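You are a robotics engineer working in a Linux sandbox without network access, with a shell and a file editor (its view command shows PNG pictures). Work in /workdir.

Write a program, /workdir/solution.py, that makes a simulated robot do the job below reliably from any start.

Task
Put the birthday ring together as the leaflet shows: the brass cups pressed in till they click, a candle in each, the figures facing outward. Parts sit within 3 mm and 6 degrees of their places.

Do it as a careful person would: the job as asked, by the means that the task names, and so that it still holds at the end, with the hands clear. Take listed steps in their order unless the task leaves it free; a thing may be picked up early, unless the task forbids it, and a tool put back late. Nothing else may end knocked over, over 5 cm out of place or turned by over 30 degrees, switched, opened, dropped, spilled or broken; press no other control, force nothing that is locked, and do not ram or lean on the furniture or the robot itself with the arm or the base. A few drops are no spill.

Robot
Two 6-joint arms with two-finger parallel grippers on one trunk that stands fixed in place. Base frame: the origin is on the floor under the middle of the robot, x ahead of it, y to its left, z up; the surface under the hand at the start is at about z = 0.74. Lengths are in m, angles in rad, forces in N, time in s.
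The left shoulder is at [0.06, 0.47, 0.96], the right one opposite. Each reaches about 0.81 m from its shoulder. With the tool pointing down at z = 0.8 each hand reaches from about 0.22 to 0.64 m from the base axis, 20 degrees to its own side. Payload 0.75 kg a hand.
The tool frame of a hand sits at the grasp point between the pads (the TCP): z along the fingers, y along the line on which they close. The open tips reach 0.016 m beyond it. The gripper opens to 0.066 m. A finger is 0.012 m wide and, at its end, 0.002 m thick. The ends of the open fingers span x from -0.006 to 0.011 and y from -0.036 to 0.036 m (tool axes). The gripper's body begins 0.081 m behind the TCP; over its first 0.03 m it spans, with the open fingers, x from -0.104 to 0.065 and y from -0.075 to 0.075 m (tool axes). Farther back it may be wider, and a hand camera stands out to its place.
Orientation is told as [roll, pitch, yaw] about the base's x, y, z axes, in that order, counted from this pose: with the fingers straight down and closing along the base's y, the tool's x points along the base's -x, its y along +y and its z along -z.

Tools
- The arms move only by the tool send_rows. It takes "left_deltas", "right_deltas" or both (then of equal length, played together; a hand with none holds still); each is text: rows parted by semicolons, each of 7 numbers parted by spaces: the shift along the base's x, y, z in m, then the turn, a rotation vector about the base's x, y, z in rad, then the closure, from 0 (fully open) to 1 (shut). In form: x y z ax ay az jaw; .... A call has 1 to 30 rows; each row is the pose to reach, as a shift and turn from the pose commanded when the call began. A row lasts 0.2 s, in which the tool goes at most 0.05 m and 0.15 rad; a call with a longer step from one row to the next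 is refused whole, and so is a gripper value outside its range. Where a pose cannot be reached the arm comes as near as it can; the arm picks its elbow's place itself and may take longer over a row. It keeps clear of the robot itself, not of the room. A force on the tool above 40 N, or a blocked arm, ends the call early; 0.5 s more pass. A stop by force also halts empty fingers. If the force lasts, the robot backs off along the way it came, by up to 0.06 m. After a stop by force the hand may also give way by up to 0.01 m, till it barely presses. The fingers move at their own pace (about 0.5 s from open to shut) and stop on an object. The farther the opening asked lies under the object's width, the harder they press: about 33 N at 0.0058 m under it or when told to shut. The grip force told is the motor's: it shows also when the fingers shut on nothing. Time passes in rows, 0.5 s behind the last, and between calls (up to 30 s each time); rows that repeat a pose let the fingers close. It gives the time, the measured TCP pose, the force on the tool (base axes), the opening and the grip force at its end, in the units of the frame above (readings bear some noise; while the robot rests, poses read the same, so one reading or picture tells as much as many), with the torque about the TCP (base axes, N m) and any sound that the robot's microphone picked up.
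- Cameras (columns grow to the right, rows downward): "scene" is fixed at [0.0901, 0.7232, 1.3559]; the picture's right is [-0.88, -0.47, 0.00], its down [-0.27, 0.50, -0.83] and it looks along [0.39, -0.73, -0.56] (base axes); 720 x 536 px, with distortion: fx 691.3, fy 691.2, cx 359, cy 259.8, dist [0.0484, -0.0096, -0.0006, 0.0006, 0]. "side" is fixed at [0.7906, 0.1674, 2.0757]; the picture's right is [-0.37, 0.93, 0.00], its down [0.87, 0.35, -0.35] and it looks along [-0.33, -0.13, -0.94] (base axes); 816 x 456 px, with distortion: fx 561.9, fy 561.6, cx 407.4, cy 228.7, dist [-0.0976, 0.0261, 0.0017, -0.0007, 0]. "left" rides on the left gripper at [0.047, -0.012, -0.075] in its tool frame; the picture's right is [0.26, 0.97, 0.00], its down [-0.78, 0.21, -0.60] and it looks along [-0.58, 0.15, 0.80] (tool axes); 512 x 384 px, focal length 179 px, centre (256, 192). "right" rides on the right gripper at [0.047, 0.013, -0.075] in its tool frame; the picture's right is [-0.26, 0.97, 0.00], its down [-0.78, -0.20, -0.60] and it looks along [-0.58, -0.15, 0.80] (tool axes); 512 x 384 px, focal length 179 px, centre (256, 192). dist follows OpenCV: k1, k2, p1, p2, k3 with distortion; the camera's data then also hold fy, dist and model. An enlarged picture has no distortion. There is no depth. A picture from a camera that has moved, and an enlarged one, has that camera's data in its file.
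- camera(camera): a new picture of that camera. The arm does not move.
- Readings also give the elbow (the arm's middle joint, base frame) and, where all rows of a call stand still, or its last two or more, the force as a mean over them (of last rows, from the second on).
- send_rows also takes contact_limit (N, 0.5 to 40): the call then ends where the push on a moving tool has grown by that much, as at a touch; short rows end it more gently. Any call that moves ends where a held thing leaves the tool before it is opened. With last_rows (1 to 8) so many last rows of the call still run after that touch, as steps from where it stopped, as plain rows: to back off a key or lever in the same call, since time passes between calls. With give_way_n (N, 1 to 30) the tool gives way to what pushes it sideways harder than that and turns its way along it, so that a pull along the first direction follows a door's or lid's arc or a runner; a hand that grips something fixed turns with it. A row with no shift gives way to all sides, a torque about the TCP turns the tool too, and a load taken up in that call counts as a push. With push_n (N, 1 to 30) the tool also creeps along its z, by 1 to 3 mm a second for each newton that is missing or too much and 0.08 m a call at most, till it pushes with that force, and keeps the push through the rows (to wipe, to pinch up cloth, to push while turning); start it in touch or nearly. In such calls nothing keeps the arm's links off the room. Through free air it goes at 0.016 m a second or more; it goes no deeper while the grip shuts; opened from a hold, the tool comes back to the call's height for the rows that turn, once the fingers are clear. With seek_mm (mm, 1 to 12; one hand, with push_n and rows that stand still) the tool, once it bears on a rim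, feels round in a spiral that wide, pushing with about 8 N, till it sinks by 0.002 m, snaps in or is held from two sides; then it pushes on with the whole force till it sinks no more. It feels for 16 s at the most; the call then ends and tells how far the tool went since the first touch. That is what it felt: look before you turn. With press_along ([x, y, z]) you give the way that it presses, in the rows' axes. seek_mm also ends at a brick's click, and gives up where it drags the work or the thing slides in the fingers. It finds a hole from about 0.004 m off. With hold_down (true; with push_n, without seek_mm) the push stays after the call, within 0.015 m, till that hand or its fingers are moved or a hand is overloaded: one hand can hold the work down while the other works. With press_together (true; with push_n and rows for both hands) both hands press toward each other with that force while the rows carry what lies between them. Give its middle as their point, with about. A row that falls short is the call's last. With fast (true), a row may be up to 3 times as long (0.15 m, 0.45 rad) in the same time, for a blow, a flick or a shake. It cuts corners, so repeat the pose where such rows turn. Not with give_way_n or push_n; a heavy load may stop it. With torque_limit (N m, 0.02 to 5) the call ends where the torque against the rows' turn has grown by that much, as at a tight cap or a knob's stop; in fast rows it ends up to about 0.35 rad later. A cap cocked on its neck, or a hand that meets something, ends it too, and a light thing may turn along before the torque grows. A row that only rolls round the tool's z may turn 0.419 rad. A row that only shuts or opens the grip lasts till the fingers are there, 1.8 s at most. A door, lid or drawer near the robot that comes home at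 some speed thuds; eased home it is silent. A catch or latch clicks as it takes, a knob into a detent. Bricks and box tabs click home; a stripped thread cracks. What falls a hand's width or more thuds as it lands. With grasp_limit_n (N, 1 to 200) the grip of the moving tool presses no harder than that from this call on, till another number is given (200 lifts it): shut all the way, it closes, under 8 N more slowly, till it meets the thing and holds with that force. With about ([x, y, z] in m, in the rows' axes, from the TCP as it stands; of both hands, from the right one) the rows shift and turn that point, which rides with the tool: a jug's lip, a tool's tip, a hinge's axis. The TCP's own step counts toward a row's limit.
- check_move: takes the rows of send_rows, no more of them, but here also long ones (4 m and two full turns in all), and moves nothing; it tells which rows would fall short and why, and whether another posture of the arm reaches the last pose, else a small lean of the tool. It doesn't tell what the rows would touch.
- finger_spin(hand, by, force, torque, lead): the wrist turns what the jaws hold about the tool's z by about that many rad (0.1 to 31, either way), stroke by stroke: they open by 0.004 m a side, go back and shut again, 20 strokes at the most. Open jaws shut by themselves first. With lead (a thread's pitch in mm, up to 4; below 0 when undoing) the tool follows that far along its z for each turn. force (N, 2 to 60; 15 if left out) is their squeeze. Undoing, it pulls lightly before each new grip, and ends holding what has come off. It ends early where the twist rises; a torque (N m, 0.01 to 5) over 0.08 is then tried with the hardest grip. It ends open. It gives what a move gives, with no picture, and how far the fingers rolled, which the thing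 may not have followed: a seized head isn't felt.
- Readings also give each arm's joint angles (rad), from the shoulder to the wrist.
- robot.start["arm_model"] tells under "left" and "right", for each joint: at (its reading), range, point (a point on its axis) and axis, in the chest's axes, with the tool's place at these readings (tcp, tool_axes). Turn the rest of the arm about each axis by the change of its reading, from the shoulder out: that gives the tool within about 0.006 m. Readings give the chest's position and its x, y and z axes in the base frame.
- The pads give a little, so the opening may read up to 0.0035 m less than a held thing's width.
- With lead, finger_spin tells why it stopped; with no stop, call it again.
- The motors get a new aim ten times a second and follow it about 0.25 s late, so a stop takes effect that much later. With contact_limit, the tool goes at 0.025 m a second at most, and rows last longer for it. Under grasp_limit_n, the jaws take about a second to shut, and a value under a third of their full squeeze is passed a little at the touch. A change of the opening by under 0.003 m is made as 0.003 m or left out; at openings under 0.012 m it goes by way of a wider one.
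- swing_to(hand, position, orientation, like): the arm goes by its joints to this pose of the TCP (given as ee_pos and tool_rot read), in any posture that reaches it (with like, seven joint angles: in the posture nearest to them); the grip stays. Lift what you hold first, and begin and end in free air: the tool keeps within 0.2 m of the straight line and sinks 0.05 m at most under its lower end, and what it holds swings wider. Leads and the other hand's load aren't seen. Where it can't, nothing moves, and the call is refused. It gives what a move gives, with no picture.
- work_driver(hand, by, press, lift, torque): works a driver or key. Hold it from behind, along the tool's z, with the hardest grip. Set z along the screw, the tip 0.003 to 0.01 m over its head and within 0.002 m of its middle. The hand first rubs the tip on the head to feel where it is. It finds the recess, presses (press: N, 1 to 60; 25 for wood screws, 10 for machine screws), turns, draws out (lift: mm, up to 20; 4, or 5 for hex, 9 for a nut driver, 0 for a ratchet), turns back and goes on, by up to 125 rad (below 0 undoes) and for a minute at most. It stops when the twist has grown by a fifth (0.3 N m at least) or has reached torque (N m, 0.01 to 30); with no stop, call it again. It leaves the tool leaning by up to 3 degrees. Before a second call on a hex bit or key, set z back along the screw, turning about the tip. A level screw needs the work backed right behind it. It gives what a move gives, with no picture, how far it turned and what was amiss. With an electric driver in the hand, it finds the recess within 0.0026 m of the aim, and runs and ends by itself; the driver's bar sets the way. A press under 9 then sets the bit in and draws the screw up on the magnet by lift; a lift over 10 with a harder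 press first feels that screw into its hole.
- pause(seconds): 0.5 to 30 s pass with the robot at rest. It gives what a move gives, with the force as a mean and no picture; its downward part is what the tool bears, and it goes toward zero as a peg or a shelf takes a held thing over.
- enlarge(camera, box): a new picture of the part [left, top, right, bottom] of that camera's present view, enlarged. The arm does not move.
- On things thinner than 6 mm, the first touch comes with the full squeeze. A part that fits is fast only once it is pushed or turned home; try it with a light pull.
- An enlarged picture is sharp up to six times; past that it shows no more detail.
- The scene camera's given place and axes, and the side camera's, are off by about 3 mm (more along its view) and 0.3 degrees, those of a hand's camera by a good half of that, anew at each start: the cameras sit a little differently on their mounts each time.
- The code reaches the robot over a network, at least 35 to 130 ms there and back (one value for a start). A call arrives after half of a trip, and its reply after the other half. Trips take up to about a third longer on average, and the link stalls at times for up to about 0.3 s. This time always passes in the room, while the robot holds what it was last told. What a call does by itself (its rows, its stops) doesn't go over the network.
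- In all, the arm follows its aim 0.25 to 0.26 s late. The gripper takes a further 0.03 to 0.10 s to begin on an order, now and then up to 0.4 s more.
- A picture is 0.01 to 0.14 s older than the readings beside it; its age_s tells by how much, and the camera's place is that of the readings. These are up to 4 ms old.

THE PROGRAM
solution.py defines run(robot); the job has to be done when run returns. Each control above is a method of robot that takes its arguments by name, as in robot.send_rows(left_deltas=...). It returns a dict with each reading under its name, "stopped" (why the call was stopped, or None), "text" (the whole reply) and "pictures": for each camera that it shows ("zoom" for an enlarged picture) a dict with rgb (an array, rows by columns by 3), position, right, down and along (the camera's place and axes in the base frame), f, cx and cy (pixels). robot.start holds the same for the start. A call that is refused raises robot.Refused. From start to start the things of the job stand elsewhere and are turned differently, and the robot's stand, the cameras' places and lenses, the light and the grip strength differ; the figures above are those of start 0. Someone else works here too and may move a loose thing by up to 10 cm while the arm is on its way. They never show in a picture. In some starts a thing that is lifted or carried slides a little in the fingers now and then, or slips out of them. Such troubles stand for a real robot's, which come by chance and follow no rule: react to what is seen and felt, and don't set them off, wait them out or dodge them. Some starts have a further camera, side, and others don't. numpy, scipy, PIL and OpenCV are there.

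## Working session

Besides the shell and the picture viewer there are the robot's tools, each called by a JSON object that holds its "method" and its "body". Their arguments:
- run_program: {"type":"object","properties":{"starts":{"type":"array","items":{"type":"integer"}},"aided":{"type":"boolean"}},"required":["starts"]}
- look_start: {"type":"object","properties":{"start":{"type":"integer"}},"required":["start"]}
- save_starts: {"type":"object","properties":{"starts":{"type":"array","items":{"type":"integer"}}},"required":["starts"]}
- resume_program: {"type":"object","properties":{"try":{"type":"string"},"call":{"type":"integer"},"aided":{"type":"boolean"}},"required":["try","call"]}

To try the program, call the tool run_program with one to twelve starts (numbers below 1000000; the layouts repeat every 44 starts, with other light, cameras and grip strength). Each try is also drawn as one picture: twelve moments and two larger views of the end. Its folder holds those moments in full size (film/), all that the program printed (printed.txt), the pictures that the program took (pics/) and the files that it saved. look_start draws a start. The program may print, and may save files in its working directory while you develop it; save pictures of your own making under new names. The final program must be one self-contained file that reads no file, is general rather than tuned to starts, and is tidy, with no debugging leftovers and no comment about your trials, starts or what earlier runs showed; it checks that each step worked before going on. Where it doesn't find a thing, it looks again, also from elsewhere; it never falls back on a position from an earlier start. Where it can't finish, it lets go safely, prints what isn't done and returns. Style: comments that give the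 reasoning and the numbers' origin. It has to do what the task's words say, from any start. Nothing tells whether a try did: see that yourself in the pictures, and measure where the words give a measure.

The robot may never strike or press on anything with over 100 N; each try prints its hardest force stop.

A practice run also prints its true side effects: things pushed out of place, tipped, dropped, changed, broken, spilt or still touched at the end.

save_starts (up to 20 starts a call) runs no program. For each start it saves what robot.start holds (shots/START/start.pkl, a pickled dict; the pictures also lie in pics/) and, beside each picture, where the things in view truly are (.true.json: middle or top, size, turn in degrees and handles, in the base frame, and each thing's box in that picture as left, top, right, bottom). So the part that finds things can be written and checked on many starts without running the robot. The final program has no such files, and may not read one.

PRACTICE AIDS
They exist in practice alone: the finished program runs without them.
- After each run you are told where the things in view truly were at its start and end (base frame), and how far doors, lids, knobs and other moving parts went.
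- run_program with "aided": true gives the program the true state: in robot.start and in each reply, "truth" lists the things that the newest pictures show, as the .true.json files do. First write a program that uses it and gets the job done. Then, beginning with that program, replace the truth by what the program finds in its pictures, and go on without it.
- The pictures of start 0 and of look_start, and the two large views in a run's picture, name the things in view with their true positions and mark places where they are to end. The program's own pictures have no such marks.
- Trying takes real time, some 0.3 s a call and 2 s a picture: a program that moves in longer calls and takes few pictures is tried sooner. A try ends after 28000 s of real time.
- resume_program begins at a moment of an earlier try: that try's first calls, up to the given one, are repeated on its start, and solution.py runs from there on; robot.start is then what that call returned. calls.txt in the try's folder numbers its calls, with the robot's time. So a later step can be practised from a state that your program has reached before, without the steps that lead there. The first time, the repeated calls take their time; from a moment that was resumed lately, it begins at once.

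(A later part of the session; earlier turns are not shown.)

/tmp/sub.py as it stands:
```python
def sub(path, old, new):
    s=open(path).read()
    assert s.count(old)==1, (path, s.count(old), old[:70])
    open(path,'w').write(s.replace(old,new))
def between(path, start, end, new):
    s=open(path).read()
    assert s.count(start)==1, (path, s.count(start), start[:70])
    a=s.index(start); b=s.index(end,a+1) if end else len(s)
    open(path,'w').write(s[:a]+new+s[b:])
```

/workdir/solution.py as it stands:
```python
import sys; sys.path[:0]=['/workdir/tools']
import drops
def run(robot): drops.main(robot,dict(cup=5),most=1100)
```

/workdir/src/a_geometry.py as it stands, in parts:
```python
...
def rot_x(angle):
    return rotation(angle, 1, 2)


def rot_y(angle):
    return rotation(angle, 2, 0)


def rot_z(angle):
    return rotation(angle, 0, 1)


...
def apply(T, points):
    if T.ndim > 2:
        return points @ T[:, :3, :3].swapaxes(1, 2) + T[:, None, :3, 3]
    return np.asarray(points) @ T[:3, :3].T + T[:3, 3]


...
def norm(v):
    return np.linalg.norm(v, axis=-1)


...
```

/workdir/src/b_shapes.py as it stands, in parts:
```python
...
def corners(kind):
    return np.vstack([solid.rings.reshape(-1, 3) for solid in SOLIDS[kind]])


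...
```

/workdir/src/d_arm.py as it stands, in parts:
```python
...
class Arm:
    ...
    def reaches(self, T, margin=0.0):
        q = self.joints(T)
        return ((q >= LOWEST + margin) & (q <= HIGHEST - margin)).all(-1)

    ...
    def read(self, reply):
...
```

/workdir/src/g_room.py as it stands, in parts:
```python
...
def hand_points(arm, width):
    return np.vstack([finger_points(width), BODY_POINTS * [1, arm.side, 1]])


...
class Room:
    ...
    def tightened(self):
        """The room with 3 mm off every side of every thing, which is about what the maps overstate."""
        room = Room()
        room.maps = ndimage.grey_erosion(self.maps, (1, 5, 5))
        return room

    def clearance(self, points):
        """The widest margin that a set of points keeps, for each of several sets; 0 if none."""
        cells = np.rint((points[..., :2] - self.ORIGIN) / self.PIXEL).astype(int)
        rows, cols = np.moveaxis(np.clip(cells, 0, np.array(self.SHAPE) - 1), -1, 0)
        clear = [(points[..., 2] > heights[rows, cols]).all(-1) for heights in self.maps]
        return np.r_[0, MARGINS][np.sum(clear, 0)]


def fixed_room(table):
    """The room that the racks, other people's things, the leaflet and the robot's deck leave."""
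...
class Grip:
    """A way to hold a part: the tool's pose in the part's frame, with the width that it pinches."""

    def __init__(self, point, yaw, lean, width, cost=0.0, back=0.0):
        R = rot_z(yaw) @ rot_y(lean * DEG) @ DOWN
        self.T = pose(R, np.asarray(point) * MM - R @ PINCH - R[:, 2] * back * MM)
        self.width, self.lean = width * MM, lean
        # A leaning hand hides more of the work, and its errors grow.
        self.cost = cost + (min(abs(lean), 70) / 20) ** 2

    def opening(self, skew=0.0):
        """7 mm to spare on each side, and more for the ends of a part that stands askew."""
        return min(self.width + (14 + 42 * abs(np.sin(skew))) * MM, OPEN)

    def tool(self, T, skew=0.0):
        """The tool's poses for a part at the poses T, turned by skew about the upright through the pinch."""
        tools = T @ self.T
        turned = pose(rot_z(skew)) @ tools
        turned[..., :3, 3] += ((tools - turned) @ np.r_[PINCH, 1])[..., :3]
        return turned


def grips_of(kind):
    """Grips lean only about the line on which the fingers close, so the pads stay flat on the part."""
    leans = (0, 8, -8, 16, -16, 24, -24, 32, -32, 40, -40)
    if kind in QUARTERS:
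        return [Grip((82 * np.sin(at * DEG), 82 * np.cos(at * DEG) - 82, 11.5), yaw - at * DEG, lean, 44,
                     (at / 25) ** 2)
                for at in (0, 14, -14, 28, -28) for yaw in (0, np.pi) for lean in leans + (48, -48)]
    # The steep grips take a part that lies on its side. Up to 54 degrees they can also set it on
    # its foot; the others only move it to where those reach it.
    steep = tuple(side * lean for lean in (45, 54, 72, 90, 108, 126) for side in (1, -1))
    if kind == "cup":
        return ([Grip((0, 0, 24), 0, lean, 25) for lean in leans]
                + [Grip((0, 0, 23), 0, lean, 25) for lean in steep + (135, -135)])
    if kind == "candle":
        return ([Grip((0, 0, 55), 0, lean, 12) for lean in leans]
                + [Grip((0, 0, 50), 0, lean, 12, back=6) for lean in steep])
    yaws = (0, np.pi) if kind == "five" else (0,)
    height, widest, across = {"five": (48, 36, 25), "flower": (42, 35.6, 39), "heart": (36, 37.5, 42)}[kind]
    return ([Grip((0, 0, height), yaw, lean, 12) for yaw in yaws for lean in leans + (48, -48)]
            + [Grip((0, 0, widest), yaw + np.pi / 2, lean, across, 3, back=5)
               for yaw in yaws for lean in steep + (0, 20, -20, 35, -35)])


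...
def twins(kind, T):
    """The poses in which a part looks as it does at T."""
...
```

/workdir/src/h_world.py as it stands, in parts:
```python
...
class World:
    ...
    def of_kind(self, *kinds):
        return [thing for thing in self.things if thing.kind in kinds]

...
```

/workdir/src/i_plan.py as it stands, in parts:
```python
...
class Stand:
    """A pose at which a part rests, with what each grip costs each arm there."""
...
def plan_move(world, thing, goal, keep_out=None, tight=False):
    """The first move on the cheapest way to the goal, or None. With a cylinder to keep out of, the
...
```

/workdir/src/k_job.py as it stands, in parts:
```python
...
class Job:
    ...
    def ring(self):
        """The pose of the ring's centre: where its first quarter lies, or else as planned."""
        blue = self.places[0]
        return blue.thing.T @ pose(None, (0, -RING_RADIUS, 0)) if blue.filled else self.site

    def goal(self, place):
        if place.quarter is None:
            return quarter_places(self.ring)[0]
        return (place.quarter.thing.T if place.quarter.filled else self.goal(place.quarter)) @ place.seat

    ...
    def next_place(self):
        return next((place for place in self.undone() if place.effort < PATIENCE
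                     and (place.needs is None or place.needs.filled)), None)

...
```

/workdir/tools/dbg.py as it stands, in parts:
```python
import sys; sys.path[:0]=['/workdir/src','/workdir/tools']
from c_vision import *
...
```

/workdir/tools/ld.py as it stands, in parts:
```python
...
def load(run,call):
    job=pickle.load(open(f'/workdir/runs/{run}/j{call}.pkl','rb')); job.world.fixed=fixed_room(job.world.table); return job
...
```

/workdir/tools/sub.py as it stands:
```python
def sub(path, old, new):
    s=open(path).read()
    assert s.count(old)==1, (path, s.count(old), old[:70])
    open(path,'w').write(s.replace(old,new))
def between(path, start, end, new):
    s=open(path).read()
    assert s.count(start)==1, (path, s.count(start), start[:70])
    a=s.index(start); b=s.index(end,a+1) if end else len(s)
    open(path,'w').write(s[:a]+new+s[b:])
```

```bash
cd /workdir; for s in 0 13 21 29; do echo "== $s"; grep -E "^DROP|truth|spot|PRINT|LYING" runs/055_start$s/log.txt | grep -v SURVEY | sed 's/Looking again, since//' | cut -c1-150 | head -48; done
```

```text
== 0
DROP cup call 197 at [318.6 -92.5 782.9]
PRINT  the cup slipped out of the fingers.
   truth ([0.342, -0.088, 0.77], 0, 150.0)
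   spot True [342.8 -88.8 771.1] tilt 0
DROP OK a cup in the blue quarter setbacks 1
DROP cup call 269 at [405.8 -54.4 773. ]
PRINT  the cup slipped out of the fingers.
   truth ([0.4, -0.083, 0.77], 0, -61.0)
   spot True [400.4 -85.  771.1] tilt 0
DROP OK a cup in the green quarter setbacks 1
DROP cup call 328 at [425.5  30.4 792.1]
PRINT  the cup slipped out of the fingers.
   truth ([0.343, -0.014, 0.75], 82, 54.0)
   spot True [342.3 -16.  747.1] tilt 82
  pick cup right lean -90 w 25.0 final False  [353.2 -23.1] -> [350. -10.] elbow 1.19 1.20 LYING
  pick cup left lean 40 w 25.0 final False  [349.4  -8.1] -> [380. 245.] elbow 1.08 1.23 LYING
DROP OK a cup in the green quarter setbacks 1
DROP cup call 426 at [324.5  77.6 781.9]
PRINT  the cup slipped out of the fingers.
   truth
   spot True [338.5 -19.3 748.8] tilt 82
  pick cup left lean 54 w 25.0 final False  [342.5 -31.7] -> [335. 170.] elbow 1.62 1.82 LYING
  pick cup left lean 32 w 25.0 final False  [336.3 170.5] -> [350. 185.] elbow 1.68 1.29 LYING
DROP OK a cup in the yellow quarter setbacks 1
DROP cup call 515 at [263.9  36.3 788.9]
PRINT  the cup slipped out of the fingers.
   truth ([0.29, 0.029, 0.77], 0, -121.0)
   spot True [289.8  28.2 771.1] tilt 0
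DROP OK a cup in the red quarter setbacks 1
== 13
DROP cup call 222 at [315.2  21.  773.7]
PRINT  the cup slipped out of the fingers.
   truth ([0.438, 0.209, 0.01], 82, 63.0)
   spot False [342.8  11.2 787.1] tilt 0
   truth ([0.438, 0.209, 0.01], 82, 63.0)
   spot False [342.8  11.2 787.1] tilt 0
PRINT  the cup is not where it was.
   truth ([0.438, 0.209, 0.01], 82, 63.0)
   spot False [476.8 -36.3 771.1] tilt 0
   truth ([0.438, 0.209, 0.01], 82, 63.0)
   spot False [476.8 -36.3 771.1] tilt 0
DROP OK a cup in the blue quarter setbacks 2
DROP cup call 474 at [372.2 -73.2 784.9]
PRINT  the cup slipped out of the fingers.
   truth ([0.346, -0.028, 0.768], 82, -129.0) ([0.438, 0.209, 0.01], 82, 63.0)
   spot True [342.2 -28.4 767.6] tilt 81
  pick cup left lean -54 w 25.0 final False SKEW -14 [352.  -36.9] -> [ 335. -145.] elbow 1.64 1.25 LYING
DROP OK a cup in the green quarter setbacks 1
DROP cup call 573 at [ 427.4 -114.2  786.6]
PRINT  the cup slipped out of the fingers.
   truth ([0.438, 0.209, 0.01], 82, 63.0)
   spot True [ 423.3 -127.8  748.7] tilt 85
DROP OK a cup in the green quarter setbacks 1
  pick cup right lean -90 w 25.0 final False  [ 536.7 -498.9] -> [395. -25.] elbow 1.16 1.08 LYING
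PRINT  the cup is not where it was.
   truth ([0.438, 0.209, 0.01], 82, 63.0)
   spot False [ 547.1 -506.4  749.9] tilt 102
   truth ([0.438, 0.209, 0.01], 82, 63.0)
   spot False [ 547.1 -506.4  749.9] tilt 102
PRINT  the cup is not where it was.
   truth ([0.438, 0.209, 0.01], 82, 63.0)
   spot False [475.9  23.8 771.1] tilt 0
   truth ([0.438, 0.209, 0.01], 82, 63.0)
   spot False [475.9  23.8 771.1] tilt 0
PRINT  the cup is not where it was.
   truth ([0.438, 0.209, 0.01], 82, 63.0)
   spot False [476.5  26.4 771.1] tilt 0
   truth ([0.438, 0.209, 0.01], 82, 63.0)
   spot False [476.5  26.4 771.1] tilt 0
PRINT  the cup is not where it was.
   truth ([0.438, 0.209, 0.01], 82, 63.0)
   spot False [476.5  25.  771.1] tilt 0
   truth ([0.438, 0.209, 0.01], 82, 63.0)
   spot False [476.5  25.  771.1] tilt 0
  pick cup right lean -108 w 25.0 final False SKEW -25 [ 647.9 -506.4] -> [410. -25.] elbow 1.20 1.33 LYING
PRINT  the cup is not where it was.
   truth ([0.438, 0.209, 0.01], 82, 63.0)
   spot False [ 658.9 -513.3  750.2] tilt 81
== 21
DROP cup call 187 at [405.3 -45.6 779.5]
PRINT  the cup slipped out of the fingers.
   truth ([0.372, -0.049, 0.77], 0, 75.0)
   spot True [375.8 -47.2 771.1] tilt 0
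DROP OK a cup in the blue quarter setbacks 1
DROP cup call 257 at [490.4  25.2 795.1]
PRINT  the cup slipped out of the fingers.
   truth
   spot True [500.7  95.9 750.7] tilt 81
  pick cup left lean 32 w 25.0 final False SKEW -7 [500.8  83. ] -> [365. 245.] elbow 1.45 1.48 LYING
DROP OK a cup in the green quarter setbacks 1
DROP cup call 334 at [431.2  56.  789.9]
PRINT  the cup slipped out of the fingers.
   truth ([0.358, 0.035, 0.75], 82, -179.0)
   spot True [361.   35.1 747.6] tilt 84
DROP OK a cup in the green quarter setbacks 1
DROP cup call 406 at [331.1  11.6 793.5]
PRINT  the cup slipped out of the fingers.
   truth ([0.326, 0.041, 0.77], 0, -50.0)
   spot True [330.2  43.  771.1] tilt 0
DROP OK a cup in the yellow quarter setbacks 1
PRINT  no hand can bring the cup to its place.
PRINT  no hand can bring the cup to its place.
PRINT  no hand can bring the cup to its place.
PRINT  no hand can bring the cup to its place.
PRINT  no hand can bring the cup to its place.
PRINT  no hand can bring the cup to its place.
PRINT  no hand can bring the cup to its place.
PRINT  no hand can bring the cup to its place.
PRINT  no hand can bring the cup to its place.
PRINT  no hand can bring the cup to its place.
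== 29
DROP cup call 208 at [374.  -84.7 781.4]
PRINT  the cup slipped out of the fingers.
   truth ([0.342, -0.095, 0.77], 0, 78.0)
   spot True [346.3 -96.9 771.1] tilt 0
DROP OK a cup in the blue quarter setbacks 1
DROP cup call 271 at [417.9 -24.9 774.4]
PRINT  the cup slipped out of the fingers.
   truth
   spot True [442.7 -37.3 771.1] tilt 0
DROP OK a cup in the green quarter setbacks 1
DROP cup call 351 at [391.8  42.4 793.4]
PRINT  the cup slipped out of the fingers.
   truth ([0.41, 0.029, 0.77], 0, 41.0)
   spot True [415.4  26.3 771.1] tilt 0
DROP OK a cup in the green quarter setbacks 1
DROP cup call 415 at [278.3 -19.4 784.4]
PRINT  the cup slipped out of the fingers.
   truth ([0.288, 0.005, 0.77], 0, -89.0)
   spot True [292.5   3.4 771.1] tilt 0
DROP OK a cup in the yellow quarter setbacks 1
DROP cup call 481 at [262.3 -29.9 772.3]
PRINT  the cup slipped out of the fingers.
   truth ([0.397, 0.047, 0.761], 0, 34.0) ([0.227, -0.022, 0.752], 0, 45.0)
   spot True [232.2 -23.5 753.1] tilt 0
DROP OK a cup in the red quarter setbacks 1
```

```bash
cd /workdir; python3 - <<'E'
import sys; sys.path[:0]=['tools']
from sub import *
f='src/g_room.py'
sub(f,'''cost=0.0, back=0.0):
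        R = rot_z(yaw) @ rot_y(lean * DEG) @ DOWN''','''cost=0.0, back=0.0, tip=0):
        R = rot_x(-tip * DEG) @ rot_z(yaw) @ rot_y(lean * DEG) @ DOWN''')
sub(f,'''        return ([Grip((0, 0, 24), 0, lean, 25) for lean in leans]
                + [Grip((0, 0, 23), 0, lean, 25) for lean in steep + (135, -135)])''','''        # A cup that has rolled up to a wall leaves room for the fingers only at its ends.
        return ([Grip((0, 0, 24), 0, lean, 25) for lean in leans]
                + [Grip((0, 0, 23), 0, lean, 25) for lean in steep + (135, -135)]
                + [Grip((0, 0, 12.5), yaw, lean, 26, 20, back=1, tip=82)
                   for yaw in (0, np.pi) for lean in (0, 20, -20)])''')
E
grep -n -B2 -m1 "no hand can" runs/055_start21/log.txt | cut -c1-200; python3 - <<'E'
import sys,pickle,time,re; sys.path[:0]=['/workdir/tools']
from dbg import *
from k_job import *
log=open('/workdir/runs/055_start21/log.txt').read(); n=int(re.findall(r'STEP call (\d+)',log[:log.index('no hand can')])[-1]); print(n)
job=pickle.load(open(f'/workdir/runs/055_start21/j{n}.pkl','rb')); w=job.world; w.fixed=fixed_room(w.table)
cup=[c for c in w.of_kind('cup') if not c.seated][0]; print(cup.T, job.ring[:2,3])
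for room in (w.room(cup),w.room(cup).tightened()):
    s=Stand(w,'cup',cup.T,room); print(s.costs[:,11:])
t=time.time(); m=plan_move(w,cup,job.goal(job.next_place())); print(m and (m.arm.name,m.grip.lean,m.grip.width,m.end,m.skew),time.time()-t)
E
```

```text
195-   press 32.0 clicked True [ 0.1  0.2 -1.4  2.8 -0.3 -0. ]
196-STEP call 457 t 828 a cup in the red quarter ring [404.4  21.2] -149
197:PRINT Looking again, since no hand can bring the cup to its place.
457
[[-0.57  0.82  0.07  0.36]
 [-0.13 -0.01 -0.99  0.05]
 [-0.81 -0.57  0.11  0.75]
 [ 0.    0.    0.    1.  ]] [0.4  0.02]
[[inf inf inf inf inf inf inf inf inf inf inf inf inf inf inf inf inf inf inf inf]
 [inf inf inf inf inf inf inf inf inf inf inf inf inf inf inf inf inf inf inf inf]]
[[inf inf inf inf inf inf inf inf inf inf inf inf inf inf inf inf inf inf inf inf]
 [inf inf inf inf inf inf inf inf inf inf inf inf inf inf inf inf inf inf inf inf]]
None 1.9125170707702637
```

```bash
cd /workdir && cat > /tmp/w/ax.py <<'E'
import sys,pickle,time,re; sys.path[:0]=['/workdir/tools']
from dbg import *
from k_job import *
job=pickle.load(open(f'/workdir/runs/055_start21/j457.pkl','rb')); w=job.world; w.fixed=fixed_room(w.table)
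cup=[c for c in w.of_kind('cup') if not c.seated][0]; c=job.ring[:2,3]
P=apply(cup.T,corners('cup')); print('cup max r',norm(P[:,:2]-c).max())
for a in w.arms[:1]:
  for g in GRIPS['cup'][-6:-3]:
    poses=twins('cup',cup.T); tools=g.tool(poses); idx=np.flatnonzero((np.abs(tools[:,2,1])<.35)&(tools[:,2,2]<-np.cos(56*DEG)))
    for i in idx:
        p=apply(tools[i],hand_points(a,g.opening())); low=p[p[:,2]<TABLE+.019]; tip=p[p[:,2]<p[:,2].min()+.004]
        print(g.lean,i,'z',tools[i][:3,2],'reach',[bool(b.reaches(tools[i],.03)) for b in w.arms],'minz %.1f'%((p[:,2].min()-TABLE)*1000),'max r low %.1f tip %.1f'%(norm(low[:,:2]-c).max()*1000,norm(tip[:,:2]-c).max()*1000),w.room(cup).tightened().clearance(p)*1000)
E
python3 /tmp/w/ax.py
```

```text
cup max r 0.058103495118002994
0 3 z [-0.7   0.01 -0.71] reach [False, False] minz -0.1 max r low 130.6 tip 114.8 0.0
0 4 z [-0.5   0.01 -0.87] reach [False, False] minz -0.5 max r low 62.9 tip 59.4 0.0
0 5 z [-0.26  0.02 -0.97] reach [False, True] minz -0.7 max r low 64.8 tip 61.8 0.0
0 6 z [-0.    0.03 -1.  ] reach [False, True] minz -0.1 max r low 69.0 tip 61.0 0.0
0 7 z [ 0.25  0.05 -0.97] reach [True, True] minz -1.0 max r low 71.1 tip 60.0 0.0
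0 8 z [ 0.49  0.08 -0.87] reach [True, True] minz -1.2 max r low 76.9 tip 58.9 0.0
0 9 z [ 0.69  0.11 -0.71] reach [True, True] minz -1.0 max r low 143.7 tip 62.8 0.0
20 4 z [-0.76  0.01 -0.65] reach [False, False] minz -11.5 max r low 144.7 tip 114.6 0.0
20 5 z [-0.57  0.   -0.82] reach [False, False] minz -0.8 max r low 63.0 tip 60.3 0.0
20 6 z [-0.34  0.   -0.94] reach [False, True] minz -0.9 max r low 64.9 tip 59.6 0.0
20 7 z [-0.09  0.02 -1.  ] reach [False, True] minz -0.3 max r low 68.8 tip 61.9 0.0
20 8 z [ 0.17  0.04 -0.99] reach [True, True] minz -0.4 max r low 71.1 tip 60.9 0.0
20 9 z [ 0.41  0.06 -0.91] reach [True, True] minz -1.1 max r low 76.8 tip 59.7 0.0
20 10 z [ 0.63  0.09 -0.77] reach [True, True] minz -1.7 max r low 88.3 tip 63.3 0.0
20 11 z [ 0.8   0.12 -0.58] reach [True, True] minz -2.3 max r low 162.0 tip 143.1 0.0
-20 1 z [-0.81  0.01 -0.58] reach [False, False] minz -24.6 max r low 147.8 tip 110.3 0.0
-20 2 z [-0.64  0.   -0.77] reach [False, False] minz -0.9 max r low 114.2 tip 59.2 0.0
-20 3 z [-0.42  0.   -0.91] reach [False, False] minz -0.5 max r low 63.1 tip 61.6 0.0
-20 4 z [-0.17  0.01 -0.99] reach [False, True] minz -0.2 max r low 66.7 tip 60.9 0.0
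-20 5 z [ 0.09  0.03 -1.  ] reach [True, True] minz -0.4 max r low 69.1 tip 60.0 0.0
-20 6 z [ 0.34  0.05 -0.94] reach [True, True] minz -1.3 max r low 74.8 tip 59.0 0.0
-20 7 z [ 0.57  0.08 -0.82] reach [True, True] minz -1.5 max r low 81.5 tip 57.9 0.0
-20 8 z [ 0.76  0.11 -0.65] reach [True, True] minz -0.9 max r low 155.8 tip 62.1 0.0
```

```bash
cd /workdir && wc -l src/* && cat solution.py | head
```

```text
      0 src/__pycache__
    118 src/a_geometry.py
    182 src/b_shapes.py
    336 src/c_vision.py
    297 src/d_arm.py
    291 src/e_finding.py
    133 src/f_table.py
    182 src/g_room.py
    337 src/h_world.py
      6 src/header.txt
    181 src/i_plan.py
    288 src/j_errand.py
    329 src/k_job.py
   2680 totalwc: src/__pycache__: Is a directory
```

```bash
cd /workdir && cat src/g_room.py
```

```text
from f_table import *


# ---------------------------------------------------------------- room for the hands

MARGINS = np.array([1.5, 3, 5, 8, 12, 18]) * MM
# Front edge and top of the slab on which the arms stand. The top is taken 10 mm too high, since
# a sinking hand aims that far under itself and the robot will not aim into its own body.
DECK = (0.177, 0.843)
# The gripper's body as boxes in the right tool's frame (mm), measured in pictures of it: the
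# fingers' rail, the camera, the second camera's case and the wrist.
BODY = [((-28, 28), (-75, 75), (-106, -81)), ((20, 65), (2, 24), (-88, -64)),
        ((-110, -25), (-22, 22), (-142, -95)), ((-30, 30), (-25, 25), (-200, -106))]


def spaced(low, high, step=8.0):
    return np.linspace(low, high, int(np.ceil((high - low) / step)) + 1)


def box_points(*spans):
    """Points on the faces of a box, closer together than a candle is thick."""
    points = np.stack(np.meshgrid(*(spaced(*span) for span in spans)), -1).reshape(-1, 3)
    return points[((points == points.min(0)) | (points == points.max(0))).any(1)]


BODY_POINTS = np.vstack([box_points(*box) for box in BODY]) * MM


def finger_points(width):
    points = []
    for z in spaced(FINGER[0, 0], FINGER[-1, 0], 5.5):
        x0, x1, y0, y1 = (np.interp(z, FINGER[:, 0], column) for column in FINGER.T[1:])
        points.append(box_points((x0, x1), (y0, y1), (z, z)) * MM + [0, width / 2, 0])
    return np.vstack(points + [p * [1, -1, 1] for p in points])


def hand_points(arm, width):
    return np.vstack([finger_points(width), BODY_POINTS * [1, arm.side, 1]])


def part_points(kind):
    return np.vstack([corners(kind)[::2], CORES[kind]])


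class Room:
    """Heights of all that stands on the table, one map for each margin by which it is grown.

    Everything counts as solid down to the table, so a pose that is clear can be reached from above.
    """

    ORIGIN, SHAPE, PIXEL = np.array([0.0, -0.75]), (640, 1000), 1.5 * MM

    def __init__(self, cylinders=np.zeros((0, 4)), base=None, deck=DECK[1]):
        self.maps = np.zeros((len(MARGINS), *self.SHAPE), np.float32)
        cylinders = cylinders[np.argsort(cylinders[:, 3])]
        centres = np.rint((cylinders[:, :2] - self.ORIGIN) / self.PIXEL * 8).astype(int).tolist()
        for heights, margin in zip(self.maps, MARGINS):
            for (row, column), (_, _, radius, top) in zip(centres, cylinders):
                cv2.circle(heights, (column, row), int((radius + margin) / self.PIXEL * 8),
                           top + margin, -1, shift=3)
            rows = int((DECK[0] + margin) / self.PIXEL) + 1
            heights[:rows] = np.maximum(heights[:rows], deck + margin)
        if base is not None:
            np.maximum(self.maps, base.maps, out=self.maps)

    def tightened(self):
        """The room with 3 mm off every side of every thing, which is about what the maps overstate."""
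        room = Room()
        room.maps = ndimage.grey_erosion(self.maps, (1, 5, 5))
        return room

    def clearance(self, points):
        """The widest margin that a set of points keeps, for each of several sets; 0 if none."""
        cells = np.rint((points[..., :2] - self.ORIGIN) / self.PIXEL).astype(int)
        rows, cols = np.moveaxis(np.clip(cells, 0, np.array(self.SHAPE) - 1), -1, 0)
        clear = [(points[..., 2] > heights[rows, cols]).all(-1) for heights in self.maps]
        return np.r_[0, MARGINS][np.sum(clear, 0)]


def fixed_room(table):
    """The room that the racks, other people's things, the leaflet and the robot's deck leave."""
    cylinders = [table.columns]
    if table.leaflet is not None:
        u, v = np.meshgrid(spaced(-LEAFLET_SIZE[0] / 2, LEAFLET_SIZE[0] / 2, 4 * MM),
                           spaced(0, LEAFLET_SIZE[1], 8 * MM))
        face = apply(table.leaflet, np.c_[u.ravel(), v.ravel(), np.zeros(u.size)])
        cylinders.append(np.insert(face, 2, 3 * MM, axis=1))
    return Room(np.vstack(cylinders))


# ---------------------------------------------------------------- grips

PINCH = np.array([2.5, 0.0, 8.0]) * MM     # where the pads press, in the tool frame


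class Grip:
    """A way to hold a part: the tool's pose in the part's frame, with the width that it pinches."""

    def __init__(self, point, yaw, lean, width, cost=0.0, back=0.0, tip=0):
        R = rot_x(-tip * DEG) @ rot_z(yaw) @ rot_y(lean * DEG) @ DOWN
        self.T = pose(R, np.asarray(point) * MM - R @ PINCH - R[:, 2] * back * MM)
        self.width, self.lean = width * MM, lean
        # A leaning hand hides more of the work, and its errors grow.
        self.cost = cost + (min(abs(lean), 70) / 20) ** 2

    def opening(self, skew=0.0):
        """7 mm to spare on each side, and more for the ends of a part that stands askew."""
        return min(self.width + (14 + 42 * abs(np.sin(skew))) * MM, OPEN)

    def tool(self, T, skew=0.0):
        """The tool's poses for a part at the poses T, turned by skew about the upright through the pinch."""
        tools = T @ self.T
        turned = pose(rot_z(skew)) @ tools
        turned[..., :3, 3] += ((tools - turned) @ np.r_[PINCH, 1])[..., :3]
        return turned


def grips_of(kind):
    """Grips lean only about the line on which the fingers close, so the pads stay flat on the part."""
    leans = (0, 8, -8, 16, -16, 24, -24, 32, -32, 40, -40)
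    if kind in QUARTERS:
        return [Grip((82 * np.sin(at * DEG), 82 * np.cos(at * DEG) - 82, 11.5), yaw - at * DEG, lean, 44,
                     (at / 25) ** 2)
                for at in (0, 14, -14, 28, -28) for yaw in (0, np.pi) for lean in leans + (48, -48)]
    # The steep grips take a part that lies on its side. Up to 54 degrees they can also set it on
    # its foot; the others only move it to where those reach it.
    steep = tuple(side * lean for lean in (45, 54, 72, 90, 108, 126) for side in (1, -1))
    if kind == "cup":
        # A cup that has rolled up to a wall leaves room for the fingers only at its ends.
        return ([Grip((0, 0, 24), 0, lean, 25) for lean in leans]
                + [Grip((0, 0, 23), 0, lean, 25) for lean in steep + (135, -135)]
                + [Grip((0, 0, 12.5), yaw, lean, 26, 20, back=1, tip=82)
                   for yaw in (0, np.pi) for lean in (0, 20, -20)])
    if kind == "candle":
        return ([Grip((0, 0, 55), 0, lean, 12) for lean in leans]
                + [Grip((0, 0, 50), 0, lean, 12, back=6) for lean in steep])
    yaws = (0, np.pi) if kind == "five" else (0,)
    height, widest, across = {"five": (48, 36, 25), "flower": (42, 35.6, 39), "heart": (36, 37.5, 42)}[kind]
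    return ([Grip((0, 0, height), yaw, lean, 12) for yaw in yaws for lean in leans + (48, -48)]
            + [Grip((0, 0, widest), yaw + np.pi / 2, lean, across, 3, back=5)
               for yaw in yaws for lean in steep + (0, 20, -20, 35, -35)])


GRIPS = {kind: grips_of(kind) for kind in COUNTS}


def twins(kind, T):
    """The poses in which a part looks as it does at T."""
    if kind in QUARTERS or kind == "five":
        return T[None]
    # Round parts are counted from a level y axis, along which fingers can close on a lying one.
    first = np.arctan2(-T[2, 1], -T[2, 0]) if kind not in FIGURES and abs(T[2, 2]) < 0.9 else 0.0
    angles = first + np.arange(0, 360, 180 if kind in FIGURES else 15) * DEG
    return np.array([T @ pose(rot_z(angle)) for angle in angles])


def grip_costs(arm, kind, T, room, skew=0.0):
    """For each grip of a part at T, what it costs this arm (inf: impossible) and the part's pose."""
    poses = twins(kind, T)
    costs, chosen = np.full(len(GRIPS[kind]), np.inf), [T] * len(GRIPS[kind])
    shapes = {}
    for i, grip in enumerate(GRIPS[kind]):
        tools, opening = grip.tool(poses, skew), grip.opening(skew)
        raised = tools + pose(None, UP * 0.05) - np.eye(4)
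        index = np.flatnonzero((np.abs(tools[:, 2, 1]) < 0.35) & (tools[:, 2, 2] < -np.cos(56 * DEG)))
        index = index[arm.reaches(tools[index], 0.03) & arm.reaches(raised[index], -0.06)]
        # The pads are 12 mm wide, so the wider the part, the less askew they can take it.
        if len(index) == 0 or abs(skew) > np.arctan(12 * MM / grip.width):
            continue
        if opening not in shapes:
            shapes[opening] = hand_points(arm, opening)
        points = apply(tools[index], shapes[opening])
        heights = points[..., 2] - TABLE
        clearance = room.clearance(points) * (heights.min(1) > -MM) * (heights[:, -len(BODY_POINTS):].min(1) > 6 * MM)
        q = arm.joints(tools[index])
        # Clearance counts most; then an elbow neither stretched nor folded, a straight wrist and level fingers.
        cost = ((9 * MM / np.maximum(clearance, 1e-6)) ** 2 + (np.maximum(1.15 - q[:, 2], 0) / 0.2) ** 2
                + (np.maximum(EASY_ELBOW - q[:, 2], 0) / 0.05) ** 2 + (np.maximum(q[:, 2] - 2.1, 0) / 0.3) ** 2
                + 0.5 * q[:, 3] ** 2 + 0.3 * (q[:, 5] / 2) ** 2 + (tools[index, 2, 1] / 0.1) ** 2)
        if clearance.max() > 0:
            costs[i], chosen[i] = cost.min(), poses[index[cost.argmin()]]
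    return costs, chosen
```

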